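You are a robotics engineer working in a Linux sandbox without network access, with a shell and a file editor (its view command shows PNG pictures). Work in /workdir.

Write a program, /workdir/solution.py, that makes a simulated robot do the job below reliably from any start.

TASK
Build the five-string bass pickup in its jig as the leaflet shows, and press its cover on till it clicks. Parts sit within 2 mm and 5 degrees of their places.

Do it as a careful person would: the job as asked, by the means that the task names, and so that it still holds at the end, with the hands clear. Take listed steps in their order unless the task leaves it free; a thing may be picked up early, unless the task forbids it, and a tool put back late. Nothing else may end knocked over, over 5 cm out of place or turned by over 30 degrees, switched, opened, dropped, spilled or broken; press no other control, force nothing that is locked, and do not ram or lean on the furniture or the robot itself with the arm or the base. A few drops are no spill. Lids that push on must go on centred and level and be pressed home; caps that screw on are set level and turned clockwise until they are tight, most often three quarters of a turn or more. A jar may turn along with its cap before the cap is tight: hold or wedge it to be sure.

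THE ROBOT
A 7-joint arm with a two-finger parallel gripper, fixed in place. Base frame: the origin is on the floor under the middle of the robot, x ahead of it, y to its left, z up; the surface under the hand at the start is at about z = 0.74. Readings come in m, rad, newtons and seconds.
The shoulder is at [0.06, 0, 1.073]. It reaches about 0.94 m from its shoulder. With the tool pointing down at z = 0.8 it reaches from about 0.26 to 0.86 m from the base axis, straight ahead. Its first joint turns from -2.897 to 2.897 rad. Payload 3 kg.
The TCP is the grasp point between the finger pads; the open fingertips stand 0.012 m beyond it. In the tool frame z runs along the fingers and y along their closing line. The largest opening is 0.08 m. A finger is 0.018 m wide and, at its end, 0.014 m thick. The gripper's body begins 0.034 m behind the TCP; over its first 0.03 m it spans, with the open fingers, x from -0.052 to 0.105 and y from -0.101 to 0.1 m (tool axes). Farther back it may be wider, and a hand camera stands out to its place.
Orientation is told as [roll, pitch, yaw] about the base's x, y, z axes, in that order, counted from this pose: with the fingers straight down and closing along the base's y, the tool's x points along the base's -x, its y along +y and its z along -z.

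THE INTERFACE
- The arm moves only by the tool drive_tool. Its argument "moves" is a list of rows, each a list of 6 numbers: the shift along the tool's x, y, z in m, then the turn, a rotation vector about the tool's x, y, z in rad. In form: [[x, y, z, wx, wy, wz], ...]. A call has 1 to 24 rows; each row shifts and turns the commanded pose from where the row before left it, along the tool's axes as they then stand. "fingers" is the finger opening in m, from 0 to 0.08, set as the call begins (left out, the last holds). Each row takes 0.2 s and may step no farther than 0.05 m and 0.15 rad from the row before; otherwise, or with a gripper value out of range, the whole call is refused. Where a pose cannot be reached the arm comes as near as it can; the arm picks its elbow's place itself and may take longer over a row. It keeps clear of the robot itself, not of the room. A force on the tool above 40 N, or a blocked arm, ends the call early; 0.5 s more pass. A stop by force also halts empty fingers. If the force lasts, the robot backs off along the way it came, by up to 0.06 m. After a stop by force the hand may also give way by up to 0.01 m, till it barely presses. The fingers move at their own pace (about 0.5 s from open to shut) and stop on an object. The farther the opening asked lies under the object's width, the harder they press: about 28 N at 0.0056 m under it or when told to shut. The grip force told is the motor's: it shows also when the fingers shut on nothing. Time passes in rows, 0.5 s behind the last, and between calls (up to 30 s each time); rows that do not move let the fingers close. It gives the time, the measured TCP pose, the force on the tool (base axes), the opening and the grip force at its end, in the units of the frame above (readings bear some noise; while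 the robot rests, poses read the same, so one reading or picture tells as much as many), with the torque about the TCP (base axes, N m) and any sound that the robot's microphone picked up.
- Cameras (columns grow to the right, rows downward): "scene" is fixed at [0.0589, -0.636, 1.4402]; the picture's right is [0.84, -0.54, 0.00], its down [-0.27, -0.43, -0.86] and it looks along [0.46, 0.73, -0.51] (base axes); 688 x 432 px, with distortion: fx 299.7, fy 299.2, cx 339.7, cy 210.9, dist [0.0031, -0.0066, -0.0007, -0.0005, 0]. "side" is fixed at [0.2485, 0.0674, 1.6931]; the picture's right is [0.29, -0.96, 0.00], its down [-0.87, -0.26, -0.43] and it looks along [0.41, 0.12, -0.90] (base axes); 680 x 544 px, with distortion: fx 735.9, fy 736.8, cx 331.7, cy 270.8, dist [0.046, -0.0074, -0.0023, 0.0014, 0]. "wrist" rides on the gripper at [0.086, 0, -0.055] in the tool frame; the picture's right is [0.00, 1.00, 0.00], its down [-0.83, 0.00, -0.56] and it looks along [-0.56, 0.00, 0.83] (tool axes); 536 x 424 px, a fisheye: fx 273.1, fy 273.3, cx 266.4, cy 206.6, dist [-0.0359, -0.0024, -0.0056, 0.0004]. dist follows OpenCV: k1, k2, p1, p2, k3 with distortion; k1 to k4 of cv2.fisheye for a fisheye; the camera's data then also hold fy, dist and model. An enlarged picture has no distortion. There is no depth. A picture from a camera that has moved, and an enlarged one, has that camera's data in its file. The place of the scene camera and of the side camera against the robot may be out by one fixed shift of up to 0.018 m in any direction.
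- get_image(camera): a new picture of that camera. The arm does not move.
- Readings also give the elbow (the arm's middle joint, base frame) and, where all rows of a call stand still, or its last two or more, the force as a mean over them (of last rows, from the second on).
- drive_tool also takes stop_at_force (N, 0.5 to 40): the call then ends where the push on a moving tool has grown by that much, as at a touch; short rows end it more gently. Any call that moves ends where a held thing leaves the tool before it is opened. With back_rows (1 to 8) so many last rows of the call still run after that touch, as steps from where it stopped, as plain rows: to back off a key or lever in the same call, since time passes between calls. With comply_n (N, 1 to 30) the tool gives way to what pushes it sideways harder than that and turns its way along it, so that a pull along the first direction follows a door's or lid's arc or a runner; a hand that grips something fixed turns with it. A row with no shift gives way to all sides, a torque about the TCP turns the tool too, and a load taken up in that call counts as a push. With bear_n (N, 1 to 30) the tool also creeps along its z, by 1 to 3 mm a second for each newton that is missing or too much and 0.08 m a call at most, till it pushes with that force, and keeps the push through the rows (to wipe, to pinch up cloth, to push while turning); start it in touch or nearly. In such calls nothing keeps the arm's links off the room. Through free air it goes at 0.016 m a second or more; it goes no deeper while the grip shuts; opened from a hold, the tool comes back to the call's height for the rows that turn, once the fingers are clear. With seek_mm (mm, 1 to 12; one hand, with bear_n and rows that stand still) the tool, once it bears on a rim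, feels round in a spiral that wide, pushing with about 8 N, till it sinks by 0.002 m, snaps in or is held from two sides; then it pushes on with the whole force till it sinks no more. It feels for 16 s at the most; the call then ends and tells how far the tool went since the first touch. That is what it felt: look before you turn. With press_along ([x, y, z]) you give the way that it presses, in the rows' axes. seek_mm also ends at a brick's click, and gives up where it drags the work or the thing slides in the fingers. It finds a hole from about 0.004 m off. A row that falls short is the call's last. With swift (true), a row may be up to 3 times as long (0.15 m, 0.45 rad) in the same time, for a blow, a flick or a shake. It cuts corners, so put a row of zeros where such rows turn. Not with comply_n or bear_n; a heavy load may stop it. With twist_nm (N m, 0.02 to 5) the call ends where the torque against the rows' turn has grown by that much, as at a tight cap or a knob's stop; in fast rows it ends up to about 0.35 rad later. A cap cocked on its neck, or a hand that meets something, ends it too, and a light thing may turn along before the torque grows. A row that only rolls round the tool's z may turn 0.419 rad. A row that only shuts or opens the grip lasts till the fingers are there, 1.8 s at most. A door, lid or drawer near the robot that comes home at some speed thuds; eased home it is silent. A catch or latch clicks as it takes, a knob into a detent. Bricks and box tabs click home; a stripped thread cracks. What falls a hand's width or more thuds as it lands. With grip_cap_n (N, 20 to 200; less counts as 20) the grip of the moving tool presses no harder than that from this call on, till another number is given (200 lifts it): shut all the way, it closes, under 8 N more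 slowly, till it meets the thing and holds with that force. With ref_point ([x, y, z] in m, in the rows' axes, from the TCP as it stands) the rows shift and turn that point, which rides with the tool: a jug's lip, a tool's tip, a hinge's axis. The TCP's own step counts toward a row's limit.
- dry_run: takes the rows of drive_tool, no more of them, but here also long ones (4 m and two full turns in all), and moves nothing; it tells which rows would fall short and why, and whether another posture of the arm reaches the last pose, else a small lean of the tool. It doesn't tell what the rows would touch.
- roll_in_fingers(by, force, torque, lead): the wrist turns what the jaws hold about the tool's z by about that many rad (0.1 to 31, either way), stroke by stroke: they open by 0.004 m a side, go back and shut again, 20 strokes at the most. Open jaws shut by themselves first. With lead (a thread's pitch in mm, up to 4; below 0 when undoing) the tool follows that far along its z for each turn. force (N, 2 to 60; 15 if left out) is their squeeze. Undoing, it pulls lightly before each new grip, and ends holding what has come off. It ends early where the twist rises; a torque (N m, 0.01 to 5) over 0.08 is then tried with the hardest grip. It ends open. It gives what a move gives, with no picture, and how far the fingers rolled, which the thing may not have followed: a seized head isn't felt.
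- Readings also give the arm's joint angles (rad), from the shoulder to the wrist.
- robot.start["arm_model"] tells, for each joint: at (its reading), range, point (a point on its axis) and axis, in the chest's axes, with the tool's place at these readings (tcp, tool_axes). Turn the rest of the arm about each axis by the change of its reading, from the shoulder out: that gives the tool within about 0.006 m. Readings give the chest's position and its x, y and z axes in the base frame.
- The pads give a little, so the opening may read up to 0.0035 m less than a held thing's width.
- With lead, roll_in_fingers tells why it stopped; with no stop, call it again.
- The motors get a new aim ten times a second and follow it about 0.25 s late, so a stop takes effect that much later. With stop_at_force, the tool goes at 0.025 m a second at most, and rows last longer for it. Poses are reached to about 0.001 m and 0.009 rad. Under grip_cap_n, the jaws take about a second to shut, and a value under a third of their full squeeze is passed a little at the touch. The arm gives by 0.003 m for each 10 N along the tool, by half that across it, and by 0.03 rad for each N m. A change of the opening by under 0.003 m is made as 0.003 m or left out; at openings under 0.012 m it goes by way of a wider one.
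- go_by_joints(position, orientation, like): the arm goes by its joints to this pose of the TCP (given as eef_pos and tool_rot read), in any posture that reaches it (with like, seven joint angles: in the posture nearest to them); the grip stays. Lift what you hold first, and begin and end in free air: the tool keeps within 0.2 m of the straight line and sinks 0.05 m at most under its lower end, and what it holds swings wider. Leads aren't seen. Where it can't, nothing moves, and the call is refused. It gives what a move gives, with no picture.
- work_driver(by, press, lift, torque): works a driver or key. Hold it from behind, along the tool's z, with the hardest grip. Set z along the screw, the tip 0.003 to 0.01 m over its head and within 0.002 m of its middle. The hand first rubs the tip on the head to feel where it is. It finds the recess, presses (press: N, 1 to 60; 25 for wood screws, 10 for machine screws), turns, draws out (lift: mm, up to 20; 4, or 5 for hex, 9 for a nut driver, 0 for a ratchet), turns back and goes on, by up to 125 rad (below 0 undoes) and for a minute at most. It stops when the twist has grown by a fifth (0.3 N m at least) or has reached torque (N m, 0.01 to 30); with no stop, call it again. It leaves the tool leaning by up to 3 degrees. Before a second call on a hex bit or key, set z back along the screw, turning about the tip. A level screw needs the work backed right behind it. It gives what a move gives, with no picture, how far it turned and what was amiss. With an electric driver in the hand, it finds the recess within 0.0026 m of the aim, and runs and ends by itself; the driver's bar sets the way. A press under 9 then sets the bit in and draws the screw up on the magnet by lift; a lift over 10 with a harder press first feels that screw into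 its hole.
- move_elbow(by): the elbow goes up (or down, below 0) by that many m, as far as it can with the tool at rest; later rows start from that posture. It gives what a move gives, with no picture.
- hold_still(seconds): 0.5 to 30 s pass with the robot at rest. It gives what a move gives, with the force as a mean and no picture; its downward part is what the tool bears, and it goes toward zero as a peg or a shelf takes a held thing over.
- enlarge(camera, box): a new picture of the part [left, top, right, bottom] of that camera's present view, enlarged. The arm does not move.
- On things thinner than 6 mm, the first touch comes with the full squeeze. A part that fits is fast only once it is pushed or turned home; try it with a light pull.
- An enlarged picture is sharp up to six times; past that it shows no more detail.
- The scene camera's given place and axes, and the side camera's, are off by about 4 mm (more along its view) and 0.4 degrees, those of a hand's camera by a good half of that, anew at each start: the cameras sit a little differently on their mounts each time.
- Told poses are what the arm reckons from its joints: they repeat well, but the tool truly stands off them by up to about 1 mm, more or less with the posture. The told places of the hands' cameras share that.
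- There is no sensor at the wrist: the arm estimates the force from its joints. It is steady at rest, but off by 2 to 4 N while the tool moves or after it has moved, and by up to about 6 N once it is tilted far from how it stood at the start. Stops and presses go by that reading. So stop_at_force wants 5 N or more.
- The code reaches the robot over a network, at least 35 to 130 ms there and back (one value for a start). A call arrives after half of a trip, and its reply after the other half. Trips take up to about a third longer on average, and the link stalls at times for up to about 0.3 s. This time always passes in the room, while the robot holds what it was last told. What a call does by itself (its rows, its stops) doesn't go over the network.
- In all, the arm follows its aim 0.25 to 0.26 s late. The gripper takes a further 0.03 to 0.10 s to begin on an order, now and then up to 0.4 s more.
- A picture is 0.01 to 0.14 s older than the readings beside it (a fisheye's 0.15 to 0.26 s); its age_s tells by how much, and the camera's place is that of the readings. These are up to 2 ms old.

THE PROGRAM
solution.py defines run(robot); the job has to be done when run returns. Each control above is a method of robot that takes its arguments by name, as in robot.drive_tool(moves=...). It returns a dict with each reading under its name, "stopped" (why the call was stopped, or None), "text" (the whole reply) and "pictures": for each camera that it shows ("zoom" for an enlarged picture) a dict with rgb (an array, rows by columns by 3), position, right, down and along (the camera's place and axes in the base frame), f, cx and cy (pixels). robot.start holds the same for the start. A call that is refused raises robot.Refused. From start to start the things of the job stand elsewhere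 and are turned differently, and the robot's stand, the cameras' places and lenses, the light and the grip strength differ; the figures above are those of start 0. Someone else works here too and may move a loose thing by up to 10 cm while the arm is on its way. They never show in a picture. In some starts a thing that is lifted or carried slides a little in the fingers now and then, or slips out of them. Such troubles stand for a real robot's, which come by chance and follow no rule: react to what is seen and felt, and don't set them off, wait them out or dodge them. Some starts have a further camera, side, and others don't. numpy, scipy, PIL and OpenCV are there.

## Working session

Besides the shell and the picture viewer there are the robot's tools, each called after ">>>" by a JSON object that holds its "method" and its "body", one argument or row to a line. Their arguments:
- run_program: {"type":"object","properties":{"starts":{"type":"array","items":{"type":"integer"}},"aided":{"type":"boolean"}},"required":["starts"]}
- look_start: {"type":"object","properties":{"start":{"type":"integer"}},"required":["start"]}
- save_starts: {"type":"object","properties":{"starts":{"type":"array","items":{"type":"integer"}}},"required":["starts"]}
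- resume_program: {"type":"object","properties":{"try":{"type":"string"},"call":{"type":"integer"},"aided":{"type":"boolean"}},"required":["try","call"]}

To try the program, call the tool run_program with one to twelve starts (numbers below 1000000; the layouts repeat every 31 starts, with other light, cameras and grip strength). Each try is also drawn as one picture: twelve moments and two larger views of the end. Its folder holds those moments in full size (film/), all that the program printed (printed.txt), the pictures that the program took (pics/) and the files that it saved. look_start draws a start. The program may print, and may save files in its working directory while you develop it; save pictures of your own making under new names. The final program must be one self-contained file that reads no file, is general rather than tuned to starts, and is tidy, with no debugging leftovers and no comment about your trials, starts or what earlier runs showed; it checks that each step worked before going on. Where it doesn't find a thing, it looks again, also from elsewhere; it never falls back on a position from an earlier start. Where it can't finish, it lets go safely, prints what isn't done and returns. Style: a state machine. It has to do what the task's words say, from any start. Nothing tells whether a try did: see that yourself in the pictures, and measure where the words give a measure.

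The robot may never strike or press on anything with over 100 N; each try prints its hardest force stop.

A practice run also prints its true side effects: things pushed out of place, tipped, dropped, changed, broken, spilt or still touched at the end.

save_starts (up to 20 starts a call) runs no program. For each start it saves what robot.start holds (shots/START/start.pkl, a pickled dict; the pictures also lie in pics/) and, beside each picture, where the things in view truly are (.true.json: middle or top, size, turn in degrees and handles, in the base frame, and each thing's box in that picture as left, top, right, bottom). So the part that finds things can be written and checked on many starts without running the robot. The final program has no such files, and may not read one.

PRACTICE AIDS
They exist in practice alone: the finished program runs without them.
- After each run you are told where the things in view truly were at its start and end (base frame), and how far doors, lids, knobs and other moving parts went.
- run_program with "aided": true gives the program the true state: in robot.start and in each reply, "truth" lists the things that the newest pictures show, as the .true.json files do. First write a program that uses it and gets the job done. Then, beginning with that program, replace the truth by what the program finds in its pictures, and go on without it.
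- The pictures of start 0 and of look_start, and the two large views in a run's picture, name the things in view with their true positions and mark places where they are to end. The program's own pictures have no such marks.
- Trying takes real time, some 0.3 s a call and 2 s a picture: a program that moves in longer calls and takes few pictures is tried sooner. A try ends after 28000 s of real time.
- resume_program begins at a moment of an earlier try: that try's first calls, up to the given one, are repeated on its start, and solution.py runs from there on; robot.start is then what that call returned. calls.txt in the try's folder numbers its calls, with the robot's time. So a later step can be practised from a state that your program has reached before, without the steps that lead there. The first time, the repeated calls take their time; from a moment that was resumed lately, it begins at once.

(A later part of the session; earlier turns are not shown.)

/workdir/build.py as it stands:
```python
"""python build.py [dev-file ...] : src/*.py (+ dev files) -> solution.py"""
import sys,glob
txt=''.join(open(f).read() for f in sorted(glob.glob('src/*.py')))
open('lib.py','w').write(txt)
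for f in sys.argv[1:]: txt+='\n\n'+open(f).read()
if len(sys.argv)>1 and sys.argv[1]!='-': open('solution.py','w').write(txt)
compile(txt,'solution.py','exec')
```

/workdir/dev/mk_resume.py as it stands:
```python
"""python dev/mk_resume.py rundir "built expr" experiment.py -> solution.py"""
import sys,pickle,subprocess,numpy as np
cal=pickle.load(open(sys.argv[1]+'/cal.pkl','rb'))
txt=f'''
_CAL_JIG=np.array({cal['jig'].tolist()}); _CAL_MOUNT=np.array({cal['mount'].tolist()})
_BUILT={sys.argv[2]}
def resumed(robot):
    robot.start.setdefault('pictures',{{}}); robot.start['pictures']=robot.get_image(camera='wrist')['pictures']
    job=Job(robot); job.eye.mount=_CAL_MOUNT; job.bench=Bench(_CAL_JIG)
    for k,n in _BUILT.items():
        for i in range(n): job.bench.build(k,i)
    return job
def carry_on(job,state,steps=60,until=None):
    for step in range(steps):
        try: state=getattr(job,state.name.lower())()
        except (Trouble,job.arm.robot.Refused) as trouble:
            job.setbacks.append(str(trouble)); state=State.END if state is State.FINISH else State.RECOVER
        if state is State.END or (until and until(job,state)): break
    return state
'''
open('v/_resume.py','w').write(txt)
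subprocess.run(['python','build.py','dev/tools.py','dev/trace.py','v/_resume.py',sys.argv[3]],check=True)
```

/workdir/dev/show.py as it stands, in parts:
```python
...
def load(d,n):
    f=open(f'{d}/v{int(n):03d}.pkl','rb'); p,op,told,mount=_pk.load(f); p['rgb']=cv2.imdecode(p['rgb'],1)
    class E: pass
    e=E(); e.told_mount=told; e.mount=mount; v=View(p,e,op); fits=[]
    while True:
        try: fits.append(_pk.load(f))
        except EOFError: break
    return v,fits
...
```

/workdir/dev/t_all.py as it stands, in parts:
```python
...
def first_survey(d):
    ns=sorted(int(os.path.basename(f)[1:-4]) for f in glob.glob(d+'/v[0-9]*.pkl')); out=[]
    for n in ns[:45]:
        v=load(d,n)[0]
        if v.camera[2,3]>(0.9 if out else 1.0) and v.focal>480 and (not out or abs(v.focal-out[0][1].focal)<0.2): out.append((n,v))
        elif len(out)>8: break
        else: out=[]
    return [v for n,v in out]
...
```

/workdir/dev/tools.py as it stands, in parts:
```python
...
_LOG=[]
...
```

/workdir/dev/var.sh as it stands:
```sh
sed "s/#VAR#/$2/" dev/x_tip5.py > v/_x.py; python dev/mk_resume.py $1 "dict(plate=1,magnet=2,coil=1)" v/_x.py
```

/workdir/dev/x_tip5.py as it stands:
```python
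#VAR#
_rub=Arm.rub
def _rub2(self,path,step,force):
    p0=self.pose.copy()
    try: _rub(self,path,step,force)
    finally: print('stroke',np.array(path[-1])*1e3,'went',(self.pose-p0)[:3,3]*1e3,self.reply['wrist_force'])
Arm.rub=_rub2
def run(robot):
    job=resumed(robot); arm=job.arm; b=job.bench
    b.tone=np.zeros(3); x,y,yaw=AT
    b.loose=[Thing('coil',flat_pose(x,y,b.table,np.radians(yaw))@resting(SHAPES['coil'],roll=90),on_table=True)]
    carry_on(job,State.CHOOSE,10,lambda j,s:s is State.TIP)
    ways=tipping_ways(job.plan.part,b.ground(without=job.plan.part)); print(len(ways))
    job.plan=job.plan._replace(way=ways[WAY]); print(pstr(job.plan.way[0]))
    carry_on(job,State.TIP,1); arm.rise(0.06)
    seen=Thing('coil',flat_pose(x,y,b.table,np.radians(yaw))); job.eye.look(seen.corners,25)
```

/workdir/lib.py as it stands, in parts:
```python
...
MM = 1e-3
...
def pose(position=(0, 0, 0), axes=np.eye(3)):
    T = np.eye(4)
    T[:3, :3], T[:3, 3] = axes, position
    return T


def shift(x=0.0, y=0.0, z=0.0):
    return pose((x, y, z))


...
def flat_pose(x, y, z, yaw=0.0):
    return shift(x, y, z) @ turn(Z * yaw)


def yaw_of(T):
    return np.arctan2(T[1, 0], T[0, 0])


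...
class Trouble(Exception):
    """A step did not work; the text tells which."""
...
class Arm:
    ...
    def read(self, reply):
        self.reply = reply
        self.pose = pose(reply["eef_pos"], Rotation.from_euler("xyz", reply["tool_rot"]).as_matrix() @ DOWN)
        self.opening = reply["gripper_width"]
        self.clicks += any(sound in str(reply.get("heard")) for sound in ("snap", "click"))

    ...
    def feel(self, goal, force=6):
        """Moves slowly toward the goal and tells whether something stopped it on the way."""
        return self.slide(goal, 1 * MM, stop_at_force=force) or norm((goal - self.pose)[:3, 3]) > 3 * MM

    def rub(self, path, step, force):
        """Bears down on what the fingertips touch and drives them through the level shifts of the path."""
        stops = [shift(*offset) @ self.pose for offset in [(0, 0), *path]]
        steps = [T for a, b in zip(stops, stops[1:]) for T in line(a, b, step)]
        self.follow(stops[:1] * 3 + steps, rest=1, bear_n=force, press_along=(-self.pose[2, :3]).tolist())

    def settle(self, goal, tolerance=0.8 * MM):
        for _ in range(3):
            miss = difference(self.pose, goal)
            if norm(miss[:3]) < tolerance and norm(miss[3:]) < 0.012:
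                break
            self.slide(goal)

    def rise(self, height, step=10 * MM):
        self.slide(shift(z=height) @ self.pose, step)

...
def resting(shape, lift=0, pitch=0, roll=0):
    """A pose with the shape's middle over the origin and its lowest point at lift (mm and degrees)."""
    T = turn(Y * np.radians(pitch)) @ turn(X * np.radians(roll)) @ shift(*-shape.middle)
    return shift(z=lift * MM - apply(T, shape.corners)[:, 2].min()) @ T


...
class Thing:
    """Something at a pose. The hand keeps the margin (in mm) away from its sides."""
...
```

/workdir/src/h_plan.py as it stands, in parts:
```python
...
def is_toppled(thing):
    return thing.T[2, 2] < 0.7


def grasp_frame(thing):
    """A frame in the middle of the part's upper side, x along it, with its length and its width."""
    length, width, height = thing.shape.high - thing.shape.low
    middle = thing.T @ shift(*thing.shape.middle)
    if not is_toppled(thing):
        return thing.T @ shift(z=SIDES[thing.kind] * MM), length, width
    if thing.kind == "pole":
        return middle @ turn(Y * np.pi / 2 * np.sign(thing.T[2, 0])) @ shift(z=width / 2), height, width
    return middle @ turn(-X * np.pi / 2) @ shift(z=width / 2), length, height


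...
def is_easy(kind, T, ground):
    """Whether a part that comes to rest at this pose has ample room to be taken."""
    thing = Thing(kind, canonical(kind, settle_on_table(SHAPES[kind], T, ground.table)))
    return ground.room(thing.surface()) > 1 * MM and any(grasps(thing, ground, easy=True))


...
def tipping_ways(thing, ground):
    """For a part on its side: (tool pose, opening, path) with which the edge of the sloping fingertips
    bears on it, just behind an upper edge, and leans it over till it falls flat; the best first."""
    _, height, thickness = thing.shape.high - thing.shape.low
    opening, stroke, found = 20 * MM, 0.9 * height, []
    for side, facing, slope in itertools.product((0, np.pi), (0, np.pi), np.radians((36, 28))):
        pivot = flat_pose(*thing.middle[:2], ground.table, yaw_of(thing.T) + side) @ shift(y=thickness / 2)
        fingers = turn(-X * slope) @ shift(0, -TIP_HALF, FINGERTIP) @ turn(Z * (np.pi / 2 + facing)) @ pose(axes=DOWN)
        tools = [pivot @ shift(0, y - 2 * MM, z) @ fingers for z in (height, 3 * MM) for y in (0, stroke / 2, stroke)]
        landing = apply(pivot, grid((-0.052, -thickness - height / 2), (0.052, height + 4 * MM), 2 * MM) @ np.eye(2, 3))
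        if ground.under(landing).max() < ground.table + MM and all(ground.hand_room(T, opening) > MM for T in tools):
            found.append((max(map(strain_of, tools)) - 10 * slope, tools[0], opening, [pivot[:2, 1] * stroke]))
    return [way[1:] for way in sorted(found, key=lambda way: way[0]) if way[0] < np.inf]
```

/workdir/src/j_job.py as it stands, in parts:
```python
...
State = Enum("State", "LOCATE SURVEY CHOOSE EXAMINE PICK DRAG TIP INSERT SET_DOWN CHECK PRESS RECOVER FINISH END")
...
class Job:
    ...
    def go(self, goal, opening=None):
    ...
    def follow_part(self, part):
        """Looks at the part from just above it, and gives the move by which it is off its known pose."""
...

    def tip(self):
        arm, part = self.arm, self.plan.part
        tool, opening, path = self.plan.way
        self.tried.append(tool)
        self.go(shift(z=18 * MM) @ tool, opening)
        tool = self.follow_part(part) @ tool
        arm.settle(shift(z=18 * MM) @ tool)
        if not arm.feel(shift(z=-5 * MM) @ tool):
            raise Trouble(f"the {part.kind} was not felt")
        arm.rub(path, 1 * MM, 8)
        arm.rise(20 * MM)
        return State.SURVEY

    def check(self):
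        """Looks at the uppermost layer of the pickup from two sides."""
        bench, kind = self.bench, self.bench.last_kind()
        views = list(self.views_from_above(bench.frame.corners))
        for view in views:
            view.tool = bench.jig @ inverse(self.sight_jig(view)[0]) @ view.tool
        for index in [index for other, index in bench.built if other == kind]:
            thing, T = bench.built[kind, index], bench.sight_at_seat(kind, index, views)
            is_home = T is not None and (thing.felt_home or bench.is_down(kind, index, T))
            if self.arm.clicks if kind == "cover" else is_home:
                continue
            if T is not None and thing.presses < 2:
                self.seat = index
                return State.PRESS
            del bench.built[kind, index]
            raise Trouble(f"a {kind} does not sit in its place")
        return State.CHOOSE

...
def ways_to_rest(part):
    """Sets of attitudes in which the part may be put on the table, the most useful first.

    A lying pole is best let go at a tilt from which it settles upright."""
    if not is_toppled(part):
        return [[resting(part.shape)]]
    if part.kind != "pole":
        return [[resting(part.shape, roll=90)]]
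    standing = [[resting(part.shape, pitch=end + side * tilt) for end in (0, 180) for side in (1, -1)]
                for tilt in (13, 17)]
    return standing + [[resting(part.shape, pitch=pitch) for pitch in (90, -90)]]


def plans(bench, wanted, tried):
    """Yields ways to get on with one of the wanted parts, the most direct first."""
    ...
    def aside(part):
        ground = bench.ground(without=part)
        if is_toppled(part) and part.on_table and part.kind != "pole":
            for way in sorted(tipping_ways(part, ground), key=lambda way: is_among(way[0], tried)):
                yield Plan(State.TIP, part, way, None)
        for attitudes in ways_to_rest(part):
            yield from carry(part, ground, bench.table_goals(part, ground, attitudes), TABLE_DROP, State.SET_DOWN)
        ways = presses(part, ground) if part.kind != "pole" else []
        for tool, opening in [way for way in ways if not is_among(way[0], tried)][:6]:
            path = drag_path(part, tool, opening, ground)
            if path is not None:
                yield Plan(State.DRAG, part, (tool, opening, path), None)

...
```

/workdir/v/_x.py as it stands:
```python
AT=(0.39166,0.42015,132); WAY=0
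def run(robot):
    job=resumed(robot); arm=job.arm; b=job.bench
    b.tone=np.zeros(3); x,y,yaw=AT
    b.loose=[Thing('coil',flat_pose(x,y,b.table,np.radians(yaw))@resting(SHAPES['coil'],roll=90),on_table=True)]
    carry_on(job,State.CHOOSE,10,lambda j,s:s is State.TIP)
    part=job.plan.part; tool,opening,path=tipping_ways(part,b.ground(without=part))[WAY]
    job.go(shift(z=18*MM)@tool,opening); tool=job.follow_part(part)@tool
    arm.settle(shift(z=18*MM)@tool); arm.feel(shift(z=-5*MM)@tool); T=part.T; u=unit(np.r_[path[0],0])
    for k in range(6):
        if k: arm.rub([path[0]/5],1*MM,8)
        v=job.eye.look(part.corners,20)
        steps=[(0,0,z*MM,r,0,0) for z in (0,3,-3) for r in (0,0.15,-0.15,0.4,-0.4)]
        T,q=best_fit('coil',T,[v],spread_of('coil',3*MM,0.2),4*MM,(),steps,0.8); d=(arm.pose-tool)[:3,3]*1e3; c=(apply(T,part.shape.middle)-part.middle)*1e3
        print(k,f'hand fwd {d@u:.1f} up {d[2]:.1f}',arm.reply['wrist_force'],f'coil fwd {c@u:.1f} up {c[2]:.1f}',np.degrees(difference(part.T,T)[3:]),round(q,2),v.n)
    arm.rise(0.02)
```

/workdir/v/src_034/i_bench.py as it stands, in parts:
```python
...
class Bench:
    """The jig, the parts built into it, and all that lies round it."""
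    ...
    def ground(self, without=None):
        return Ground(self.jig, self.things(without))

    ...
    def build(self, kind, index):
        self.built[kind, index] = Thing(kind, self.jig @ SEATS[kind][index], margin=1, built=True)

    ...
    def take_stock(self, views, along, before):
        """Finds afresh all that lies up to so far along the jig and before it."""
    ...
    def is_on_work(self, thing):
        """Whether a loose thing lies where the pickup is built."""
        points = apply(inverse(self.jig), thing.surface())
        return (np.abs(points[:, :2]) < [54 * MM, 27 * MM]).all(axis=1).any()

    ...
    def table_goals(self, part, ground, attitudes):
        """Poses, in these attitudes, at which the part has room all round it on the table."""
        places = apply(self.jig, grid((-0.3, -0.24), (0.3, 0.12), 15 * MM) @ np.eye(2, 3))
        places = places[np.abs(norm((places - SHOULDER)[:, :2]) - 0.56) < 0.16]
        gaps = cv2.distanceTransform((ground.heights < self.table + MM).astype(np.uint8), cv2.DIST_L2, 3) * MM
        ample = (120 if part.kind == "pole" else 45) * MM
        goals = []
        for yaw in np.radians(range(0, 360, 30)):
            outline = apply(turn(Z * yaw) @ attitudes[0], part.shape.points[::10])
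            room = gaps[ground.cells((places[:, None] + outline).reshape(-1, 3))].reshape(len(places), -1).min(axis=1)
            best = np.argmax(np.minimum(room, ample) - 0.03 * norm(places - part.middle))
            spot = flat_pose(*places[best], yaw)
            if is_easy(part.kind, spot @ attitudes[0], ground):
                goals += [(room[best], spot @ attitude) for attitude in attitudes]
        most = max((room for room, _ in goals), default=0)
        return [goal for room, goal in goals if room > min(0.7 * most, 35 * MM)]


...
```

View /workdir/v/a.png

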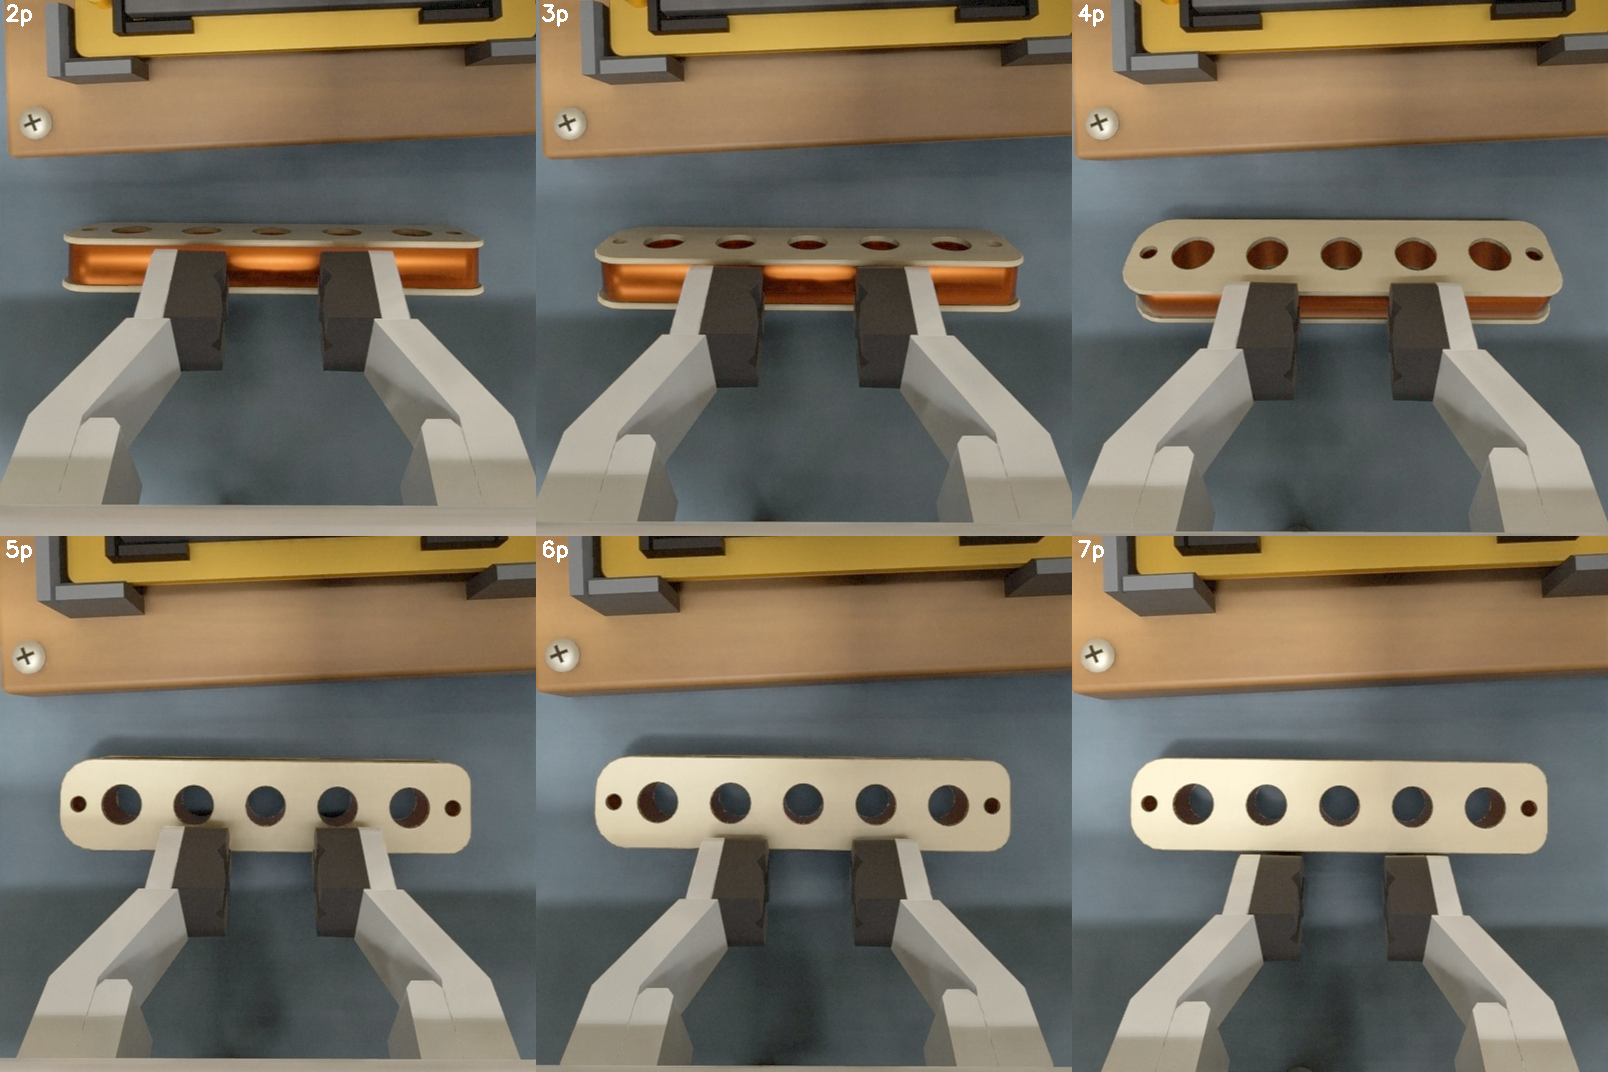

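```bash
cd /workdir && python - <<'E'
s=open('src/h_plan.py').read()
s=s.replace('''(tool pose, opening, path) with which the edge''','''(tool pose, opening, stroke) with which the edge''')
s=s.replace("tools[0], opening, [pivot[:2, 1] * stroke]))","tools[0], opening, pivot[:2, 1] * stroke))")
open('src/h_plan.py','w').write(s)
s=open('src/j_job.py').read()
old=s[s.index('    def tip(self):'):s.index('    def check(self)')]
new='''    def tip(self):
        """Strokes the part over in stages, and stops as it falls: more could stand it up again."""
        arm, part = self.arm, self.plan.part
        tool, opening, stroke = self.plan.way
        self.tried.append(tool)
        self.go(shift(z=18 * MM) @ tool, opening)
        tool = self.follow_part(part) @ tool
        arm.settle(shift(z=18 * MM) @ tool)
        if not arm.feel(shift(z=-5 * MM) @ tool):
            raise Trouble(f"the {part.kind} was not felt")
        brink = arm.pose[2, 3] - 0.2 * np.ptp(part.corners[:, 2])
        for _ in range(7):
            if arm.pose[2, 3] > brink:
                arm.rub([stroke / 7], 1 * MM, 8)
        arm.rise(20 * MM)
        return State.SURVEY

'''
s=s.replace(old,new)
open('src/j_job.py','w').write(s)
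E
bash dev/var.sh runs/030_start226 "AT=(0.39166,0.42015,132); WAY=0"
```

```text
(no output)
```

>>> {"method": "resume_program", "body": {
  "try": "030_start226",
  "call": 177
}}

```text
start 226: the program ran to its end; ended at 351 s after 18 calls; force stops 0; side effects: none; picture: runs/043_start226/film.png
truly, at the start (base frame, m): brass baseplate middle [0.127, 0.537, 0.748], turned 105.0 degrees; bar magnet middle [0.302, 0.457, 0.743], turned 146.0 degrees; pickup coil middle [0.39, 0.42, 0.751], turned 132.0 degrees; bar magnet middle [0.596, 0.476, 0.743], turned 74.0 degrees; pickup coil middle [0.384, 0.787, 0.746], turned -91.0 degrees; steel pole middle [0.326, 0.377, 0.748], turned -141.0 degrees; steel pole middle [0.441, 0.25, 0.748], turned 102.0 degrees; steel pole middle [0.681, 0.249, 0.748], turned -41.0 degrees; steel pole middle [0.424, 0.33, 0.748], turned 133.0 degrees; steel pole middle [0.547, 0.495, 0.748], turned 177.0 degrees; steel pole middle [0.467, 0.331, 0.748], turned 4.0 degrees; steel pole middle [0.577, 0.563, 0.748], turned 104.0 degrees; steel pole middle [0.497, 0.233, 0.748], turned 164.0 degrees; steel pole middle [0.547, 0.418, 0.748], turned 110.0 degrees; steel pole middle [0.462, 0.557, 0.748], turned -125.0 degrees; pickup cover middle [0.707, 0.412, 0.75], turned 35.0 degrees
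truly, at the end (base frame, m): brass baseplate middle [0.451, 0.465, 0.77], turned 135.0 degrees; bar magnet middle [0.443, 0.457, 0.767], turned 135.0 degrees; pickup coil middle [0.391, 0.421, 0.746], turned 131.0 degrees; bar magnet middle [0.459, 0.473, 0.767], turned 135.0 degrees; pickup coil middle [0.459, 0.473, 0.776], turned -45.0 degrees; steel pole middle [0.326, 0.377, 0.748], turned -141.0 degrees; steel pole middle [0.441, 0.25, 0.748], turned 102.0 degrees; steel pole middle [0.681, 0.249, 0.748], turned -41.0 degrees; steel pole middle [0.424, 0.33, 0.748], turned 133.0 degrees; steel pole middle [0.547, 0.495, 0.748], turned 177.0 degrees; steel pole middle [0.467, 0.331, 0.748], turned 4.0 degrees; steel pole middle [0.577, 0.563, 0.748], turned 104.0 degrees; steel pole middle [0.497, 0.233, 0.748], turned 164.0 degrees; steel pole middle [0.547, 0.418, 0.748], turned 110.0 degrees; steel pole middle [0.462, 0.557, 0.748], turned -125.0 degrees; pickup cover middle [0.707, 0.412, 0.75], turned 35.0 degrees
2
[387.26 416.67 776.09] rot [180.   -36.    42.02]
stroke [-2.1  -1.89] went [-2.2 -1.7 -0.1] [0.2, 0.1, 8.3]
stroke [-2.1  -1.89] went [-2.2 -2.4 -1. ] [-0.3, -0.6, 7.6]
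stroke [-2.1  -1.89] went [-2.1 -1.4 -4.7] [0.1, 1.5, 1.1]
tip(coil)
```

```bash
cd /workdir && bash dev/var.sh runs/023_start176 "AT=(0.50855,0.09624,60); WAY=1"
```

```text
(no output)
```

>>> {"method": "resume_program", "body": {
  "try": "023_start176",
  "call": 291
}}

```text
start 176: the program ran to its end; ended at 501 s after 16 calls; force stops 0; side effects: none; picture: runs/044_start176/film.png
truly, at the start (base frame, m): brass baseplate middle [0.539, -0.053, 0.76], turned -67.0 degrees; bar magnet middle [0.496, -0.207, 0.743], turned -143.0 degrees; pickup coil middle [0.666, 0.065, 0.746], turned 174.0 degrees; bar magnet middle [0.687, -0.068, 0.743], turned -5.0 degrees; pickup coil middle [0.784, 0.033, 0.751], turned 126.0 degrees; steel pole middle [0.643, -0.302, 0.748], turned 167.0 degrees; steel pole middle [0.409, -0.213, 0.748], turned 56.0 degrees; steel pole middle [0.684, -0.47, 0.748], turned 27.0 degrees; steel pole middle [0.457, -0.136, 0.748], turned 62.0 degrees; steel pole middle [0.475, -0.541, 0.748], turned -12.0 degrees; steel pole middle [0.555, -0.516, 0.748], turned -156.0 degrees; steel pole middle [0.742, -0.421, 0.748], turned -46.0 degrees; steel pole middle [0.67, -0.391, 0.748], turned 114.0 degrees; steel pole middle [0.67, -0.328, 0.748], turned -97.0 degrees; steel pole middle [0.679, -0.277, 0.748], turned -144.0 degrees; pickup cover middle [0.744, -0.132, 0.75], turned -149.0 degrees
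truly, at the end (base frame, m): brass baseplate middle [0.599, -0.19, 0.77], turned -90.0 degrees; bar magnet middle [0.61, -0.19, 0.767], turned -90.0 degrees; pickup coil middle [0.61, -0.19, 0.776], turned -90.0 degrees; bar magnet middle [0.587, -0.19, 0.767], turned 89.0 degrees; pickup coil middle [0.506, 0.097, 0.746], turned 58.0 degrees; steel pole middle [0.643, -0.302, 0.748], turned 167.0 degrees; steel pole middle [0.409, -0.213, 0.748], turned 56.0 degrees; steel pole middle [0.684, -0.47, 0.748], turned 27.0 degrees; steel pole middle [0.457, -0.136, 0.748], turned 62.0 degrees; steel pole middle [0.475, -0.541, 0.748], turned -12.0 degrees; steel pole middle [0.555, -0.516, 0.748], turned -156.0 degrees; steel pole middle [0.742, -0.421, 0.748], turned -46.0 degrees; steel pole middle [0.67, -0.391, 0.748], turned 114.0 degrees; steel pole middle [0.67, -0.328, 0.748], turned -97.0 degrees; steel pole middle [0.679, -0.277, 0.748], turned -144.0 degrees; pickup cover middle [0.744, -0.132, 0.75], turned -149.0 degrees
4
[503.65  99.1  776.25] rot [180.  -36.  -30.1]
stroke [-2.45  1.42] went [-2.4  1.1 -0.2] [0.3, -0.3, 7.1]
stroke [-2.45  1.42] went [-2.7  1.9 -0.8] [0.5, -0.3, 6.6]
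stroke [-2.45  1.42] went [-2.4  1.3 -4.8] [1.2, -1.4, 2.0]
tip(coil)
```

```bash
cd /workdir && sed "s/#VAR#/AT=(0.492,0.095,60); WAY=0/; s/'coil'/'magnet'/g; s/b=job.bench$/b=job.bench; job.eye.mount=job.eye.told_mount@_CAL_MOUNT; b.stands=[Thing('tray',flat_pose(0.645,0.002,b.table,0))]/" dev/x_tip5.py > v/_xm.py; python dev/mk_resume.py runs/034_start273 "dict(plate=1,magnet=1)" v/_xm.py
```

```text
(no output)
```

>>> {"method": "resume_program", "body": {
  "try": "034_start273",
  "call": 245
}}

```text
start 273: the program ran to its end; ended at 484 s after 16 calls; force stops 0; side effects: none; picture: runs/045_start273/film.png
truly, at the start (base frame, m): brass baseplate middle [0.624, 0.053, 0.757], turned 0.0 degrees; bar magnet middle [0.778, -0.024, 0.746], turned 94.0 degrees; pickup coil middle [0.685, -0.064, 0.746], turned -169.0 degrees; bar magnet middle [0.544, -0.188, 0.755], turned -139.0 degrees; pickup coil middle [0.683, -0.228, 0.754], turned -32.0 degrees; steel pole middle [0.52, -0.263, 0.748], turned -70.0 degrees; steel pole middle [0.644, -0.489, 0.748], turned 144.0 degrees; steel pole middle [0.398, -0.153, 0.748], turned 5.0 degrees; steel pole middle [0.539, -0.349, 0.756], turned 22.0 degrees; steel pole middle [0.448, -0.335, 0.748], turned 136.0 degrees; steel pole middle [0.443, -0.172, 0.748], turned 102.0 degrees; steel pole middle [0.48, -0.13, 0.748], turned 114.0 degrees; steel pole middle [0.697, -0.285, 0.748], turned 114.0 degrees; steel pole middle [0.688, -0.154, 0.748], turned -90.0 degrees; steel pole middle [0.555, -0.093, 0.748], turned 19.0 degrees; pickup cover middle [0.711, -0.386, 0.75], turned 88.0 degrees
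truly, at the end (base frame, m): brass baseplate middle [0.599, -0.19, 0.77], turned 90.0 degrees; bar magnet middle [0.494, 0.095, 0.743], turned 60.0 degrees; pickup coil middle [0.685, -0.064, 0.746], turned -169.0 degrees; bar magnet middle [0.61, -0.19, 0.767], turned -90.0 degrees; pickup coil middle [0.683, -0.228, 0.754], turned -32.0 degrees; steel pole middle [0.52, -0.263, 0.748], turned -70.0 degrees; steel pole middle [0.644, -0.489, 0.748], turned 144.0 degrees; steel pole middle [0.398, -0.153, 0.748], turned 5.0 degrees; steel pole middle [0.539, -0.349, 0.756], turned 22.0 degrees; steel pole middle [0.448, -0.335, 0.748], turned 136.0 degrees; steel pole middle [0.443, -0.172, 0.748], turned 102.0 degrees; steel pole middle [0.48, -0.13, 0.748], turned 114.0 degrees; steel pole middle [0.697, -0.285, 0.748], turned 114.0 degrees; steel pole middle [0.688, -0.154, 0.748], turned -90.0 degrees; steel pole middle [0.555, -0.093, 0.748], turned 19.0 degrees; pickup cover middle [0.711, -0.386, 0.75], turned 88.0 degrees
3
[490.05  96.44 765.39] rot [180.   -36.   -29.94]
stroke [-1.34  0.77] went [-1.3  1.2 -0.1] [1.1, -3.0, 5.7]
stroke [-1.34  0.77] went [-2.5  1.2 -0.6] [0.2, -3.0, 6.6]
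stroke [-1.34  0.77] went [-0.3 -0.1 -2.3] [1.9, -2.9, 1.0]
tip(magnet)
```

```bash
cd /workdir && python - <<'E'
s=open('src/i_bench.py').read()
old='''            if is_easy(part.kind, spot @ attitudes[0], ground):
'''
new='''            there = Thing(part.kind, spot @ attitudes[0])
            if tipping_ways(there, ground) if is_on_its_side(there) else is_easy(part.kind, there.T, ground):
'''
assert old in s; s=s.replace(old,new)
s=s.replace('''"""Poses, in these attitudes, at which the part has room all round it on the table."""''','''"""Poses, in these attitudes, at which the part has room on the table for what is to be done next."""''')
open('src/i_bench.py','w').write(s)
s=open('src/h_plan.py').read()
old='''def grasp_frame(thing):'''
new='''def is_on_its_side(thing):
    return is_toppled(thing) and thing.kind != "pole"


def grasp_frame(thing):'''
s=s.replace(old,new,1); open('src/h_plan.py','w').write(s)
s=open('src/j_job.py').read()
old='''        if is_toppled(part) and part.on_table and part.kind != "pole":'''
assert old in s; s=s.replace(old,'''        if is_on_its_side(part) and part.on_table:''')
old='''    if not is_toppled(part):
        return [[resting(part.shape)]]
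    if part.kind != "pole":
        return [[resting(part.shape, roll=90)]]
'''
new='''    if not is_toppled(part):
        return [[resting(part.shape)]]
    if is_on_its_side(part):
        return [[resting(part.shape, roll=90)]]
'''
assert old in s; s=s.replace(old,new)
open('src/j_job.py','w').write(s)
E
awk 'length>120' src/*.py; python build.py
cat > dev/t_side.py <<'E'
"""for every layout: a part on its side, put at its true place, must get a plan that leads to a tip"""
exec(open('dev/t_all.py').read().split("if __name__=='__main__':\n    for d")[0])
seen=set()
for d in sorted(open('v/dirs.txt').read().split(),reverse=True)[int(sys.argv[1])::1]:
    l=int(d.split('start')[1])%31
    if l in seen or l%2!=int(sys.argv[2]) or not os.path.exists(d+'/cal.pkl'): continue
    seen.add(l); _LOG.clear(); fn=f'v/bench{l}.pkl'
    b=Bench(_pk.load(open(d+'/cal.pkl','rb'))['jig'])
    if os.path.exists(fn): D=_pk.load(open(fn,'rb'))
    else:
        b.take_stock(first_survey(d),0.4,0.3); D=[[(t.kind,t.T,t.margin,t.on_table) for t in g] for g in (b.leaflet,b.stands,b.loose)]; _pk.dump(D,open(fn,'wb'))
    b.leaflet,b.stands,b.loose=[[Thing(k,T,margin=m,on_table=o) for k,T,m,o in g] for g in D]
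    b.loose=[t for t in b.loose if t.kind!='plate']; b.build('plate',0); o=f'L{l}:'
    for t in [t for t in b.loose if t.kind in('magnet','coil')]:
        real=is_on_its_side(t)
        if not real and (not t.on_table): continue
        s=t if real else Thing(t.kind,flat_pose(*t.middle[:2],b.table,yaw_of(t.T))@resting(t.shape,roll=90),on_table=True)
        keep=b.loose; b.loose=[s if u is t else u for u in keep]; s.close_views=[1]; t0=time.time()
        strays=[u for u in b.loose if b.is_on_work(u)]; b.loose=[u for u in b.loose if u not in strays or u is s]
        p=next(plans(b,[s],[]),None); n=len(b.table_goals(s,b.ground(without=s),ways_to_rest(s)[0]))
        o+=f' {"REAL " if real else ""}{t.kind[:3]}:{p and p.state.name}{"" if p is None or p.part is s else "(other)"}/{n}/{time.time()-t0:.0f}s'; b.loose=keep
    print(o,flush=True)
E
export OMP_NUM_THREADS=1 OPENBLAS_NUM_THREADS=1
(python dev/t_side.py 0 0 > v/s0.txt 2>&1 &); timeout 550 python dev/t_side.py 0 1 > v/s1.txt 2>&1; sleep 20; cat v/s0.txt v/s1.txt | sort -V
```

```text
L0: coi:TIP/10/0s coi:TIP/10/0s mag:TIP/12/0s
L1: coi:DRAG/12/1s mag:TIP/12/0s mag:PICK/12/0s
L2: mag:TIP/12/0s mag:PICK/10/0s
L3: coi:TIP/12/0s coi:PICK/12/0s mag:PICK/12/0s mag:PICK/12/0s
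L4: coi:PICK/12/0s coi:PICK/12/0s mag:DRAG/12/1s mag:PICK/12/0s
L5: coi:TIP/10/0s mag:TIP/12/0s
L6: coi:PICK/12/0s coi:PICK/12/0s mag:TIP/12/0s mag:PICK/12/0s
L7: mag:PICK/10/0s
L8: coi:TIP/12/0s mag:PICK/10/0s
L9: coi:PICK/10/0s REAL coi:PICK/12/0s mag:TIP/12/0s mag:TIP/12/0s
L10: mag:TIP/12/0s mag:PICK/12/0s
L11: coi:PICK/12/0s mag:PICK/12/0s
L12: coi:PICK/10/0s mag:PICK/12/0s mag:DRAG/12/1s
L13: coi:PICK/10/0s coi:TIP/12/0s
L14: coi:PICK/12/0s coi:TIP/12/0s mag:TIP/12/0s
L15: coi:TIP/12/0s coi:PICK/12/0s mag:TIP/10/0s mag:PICK/10/0s
L16: coi:PICK/12/0s mag:PICK/12/0s
L17: mag:PICK/12/0s mag:PICK/12/0s
L18: coi:TIP/12/0s mag:TIP/12/0s mag:TIP/12/0s
L19: coi:TIP/12/0s REAL coi:PICK/10/0s mag:TIP/12/0s mag:TIP/12/0s
L20: coi:PICK/11/1s mag:PICK/10/0s
L21: coi:TIP/10/0s REAL coi:PICK/10/0s mag:PICK/10/0s mag:TIP/12/0s
L22: coi:PICK/12/0s mag:PICK/12/0s mag:TIP/10/0s
L23: coi:TIP/10/0s coi:TIP/12/0s mag:PICK/12/0s
L24: coi:TIP/12/0s mag:TIP/12/0s
L25: coi:PICK/10/0s REAL mag:PICK/10/0s
L26: coi:PICK/12/0s coi:PICK/8/0s mag:TIP/12/0s mag:TIP/12/0s
L27:
L28: coi:TIP/10/0s coi:TIP/12/0s mag:PICK/12/0s mag:PICK/10/0s
L29: coi:PICK/12/0s coi:TIP/12/0s mag:TIP/12/0s
L30: mag:PICK/8/0s mag:TIP/12/0s
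```

```bash
cd /workdir && python build.py && cp lib.py solution.py && wc -l solution.py src/*.py && awk 'length>120' src/*.py | head && python -c "import ast;ast.parse(open('solution.py').read())" && head -60 solution.py
```

```text
  1914 solution.py
   208 src/a_geom.py
    91 src/b_shapes.py
   127 src/c_arm.py
   144 src/d_eye.py
   153 src/e_search.py
    73 src/f_survey.py
   236 src/g_things.py
   247 src/h_plan.py
   203 src/i_bench.py
   432 src/j_job.py
  3828 total
"""Builds the five-string bass pickup in its jig: baseplate, two magnets, two coils, ten poles, cover.

All seeing is done with the hand camera, by fitting the edges of the things' known shapes to its
pictures. The jig, seen from all sides, also tells how that camera sits on the hand.

The job is a state machine (class Job):

    LOCATE    find the jig
    SURVEY    find the parts and whatever else stands round the jig
    CHOOSE    decide which part is next and how to handle it
    EXAMINE   look at that part closely
    PICK      take it
    INSERT    line it up with its seat and lower it till it is felt to be in
    SET_DOWN  put it on a free spot, to take it afresh
    DRAG      slide it out of a place where the fingers cannot take it
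    TIP       lay it flat if it lies on its side
    PRESS     push it home; the cover till it clicks
    CHECK     see that the layer just built sits in its place
    RECOVER   free the hand after a step that did not work
    FINISH    let go and lift the hand clear
"""

import heapq
import itertools
from collections import namedtuple
from enum import Enum
from functools import cached_property, lru_cache

import cv2
import numpy as np
from scipy.optimize import least_squares
from scipy.spatial.transform import Rotation

MM = 1e-3
X, Y, Z = np.eye(3)


# ---------------------------------------------------------------- poses (4 x 4 matrices)

def pose(position=(0, 0, 0), axes=np.eye(3)):
    T = np.eye(4)
    T[:3, :3], T[:3, 3] = axes, position
    return T


def shift(x=0.0, y=0.0, z=0.0):
    return pose((x, y, z))


def turn(vector):
    return pose(axes=cv2.Rodrigues(np.asarray(vector, float))[0])


def inverse(T):
    return pose(-T[:3, :3].T @ T[:3, 3], T[:3, :3].T)


def apply(T, points):
    return np.asarray(points) @ T[:3, :3].T + T[:3, 3]
```

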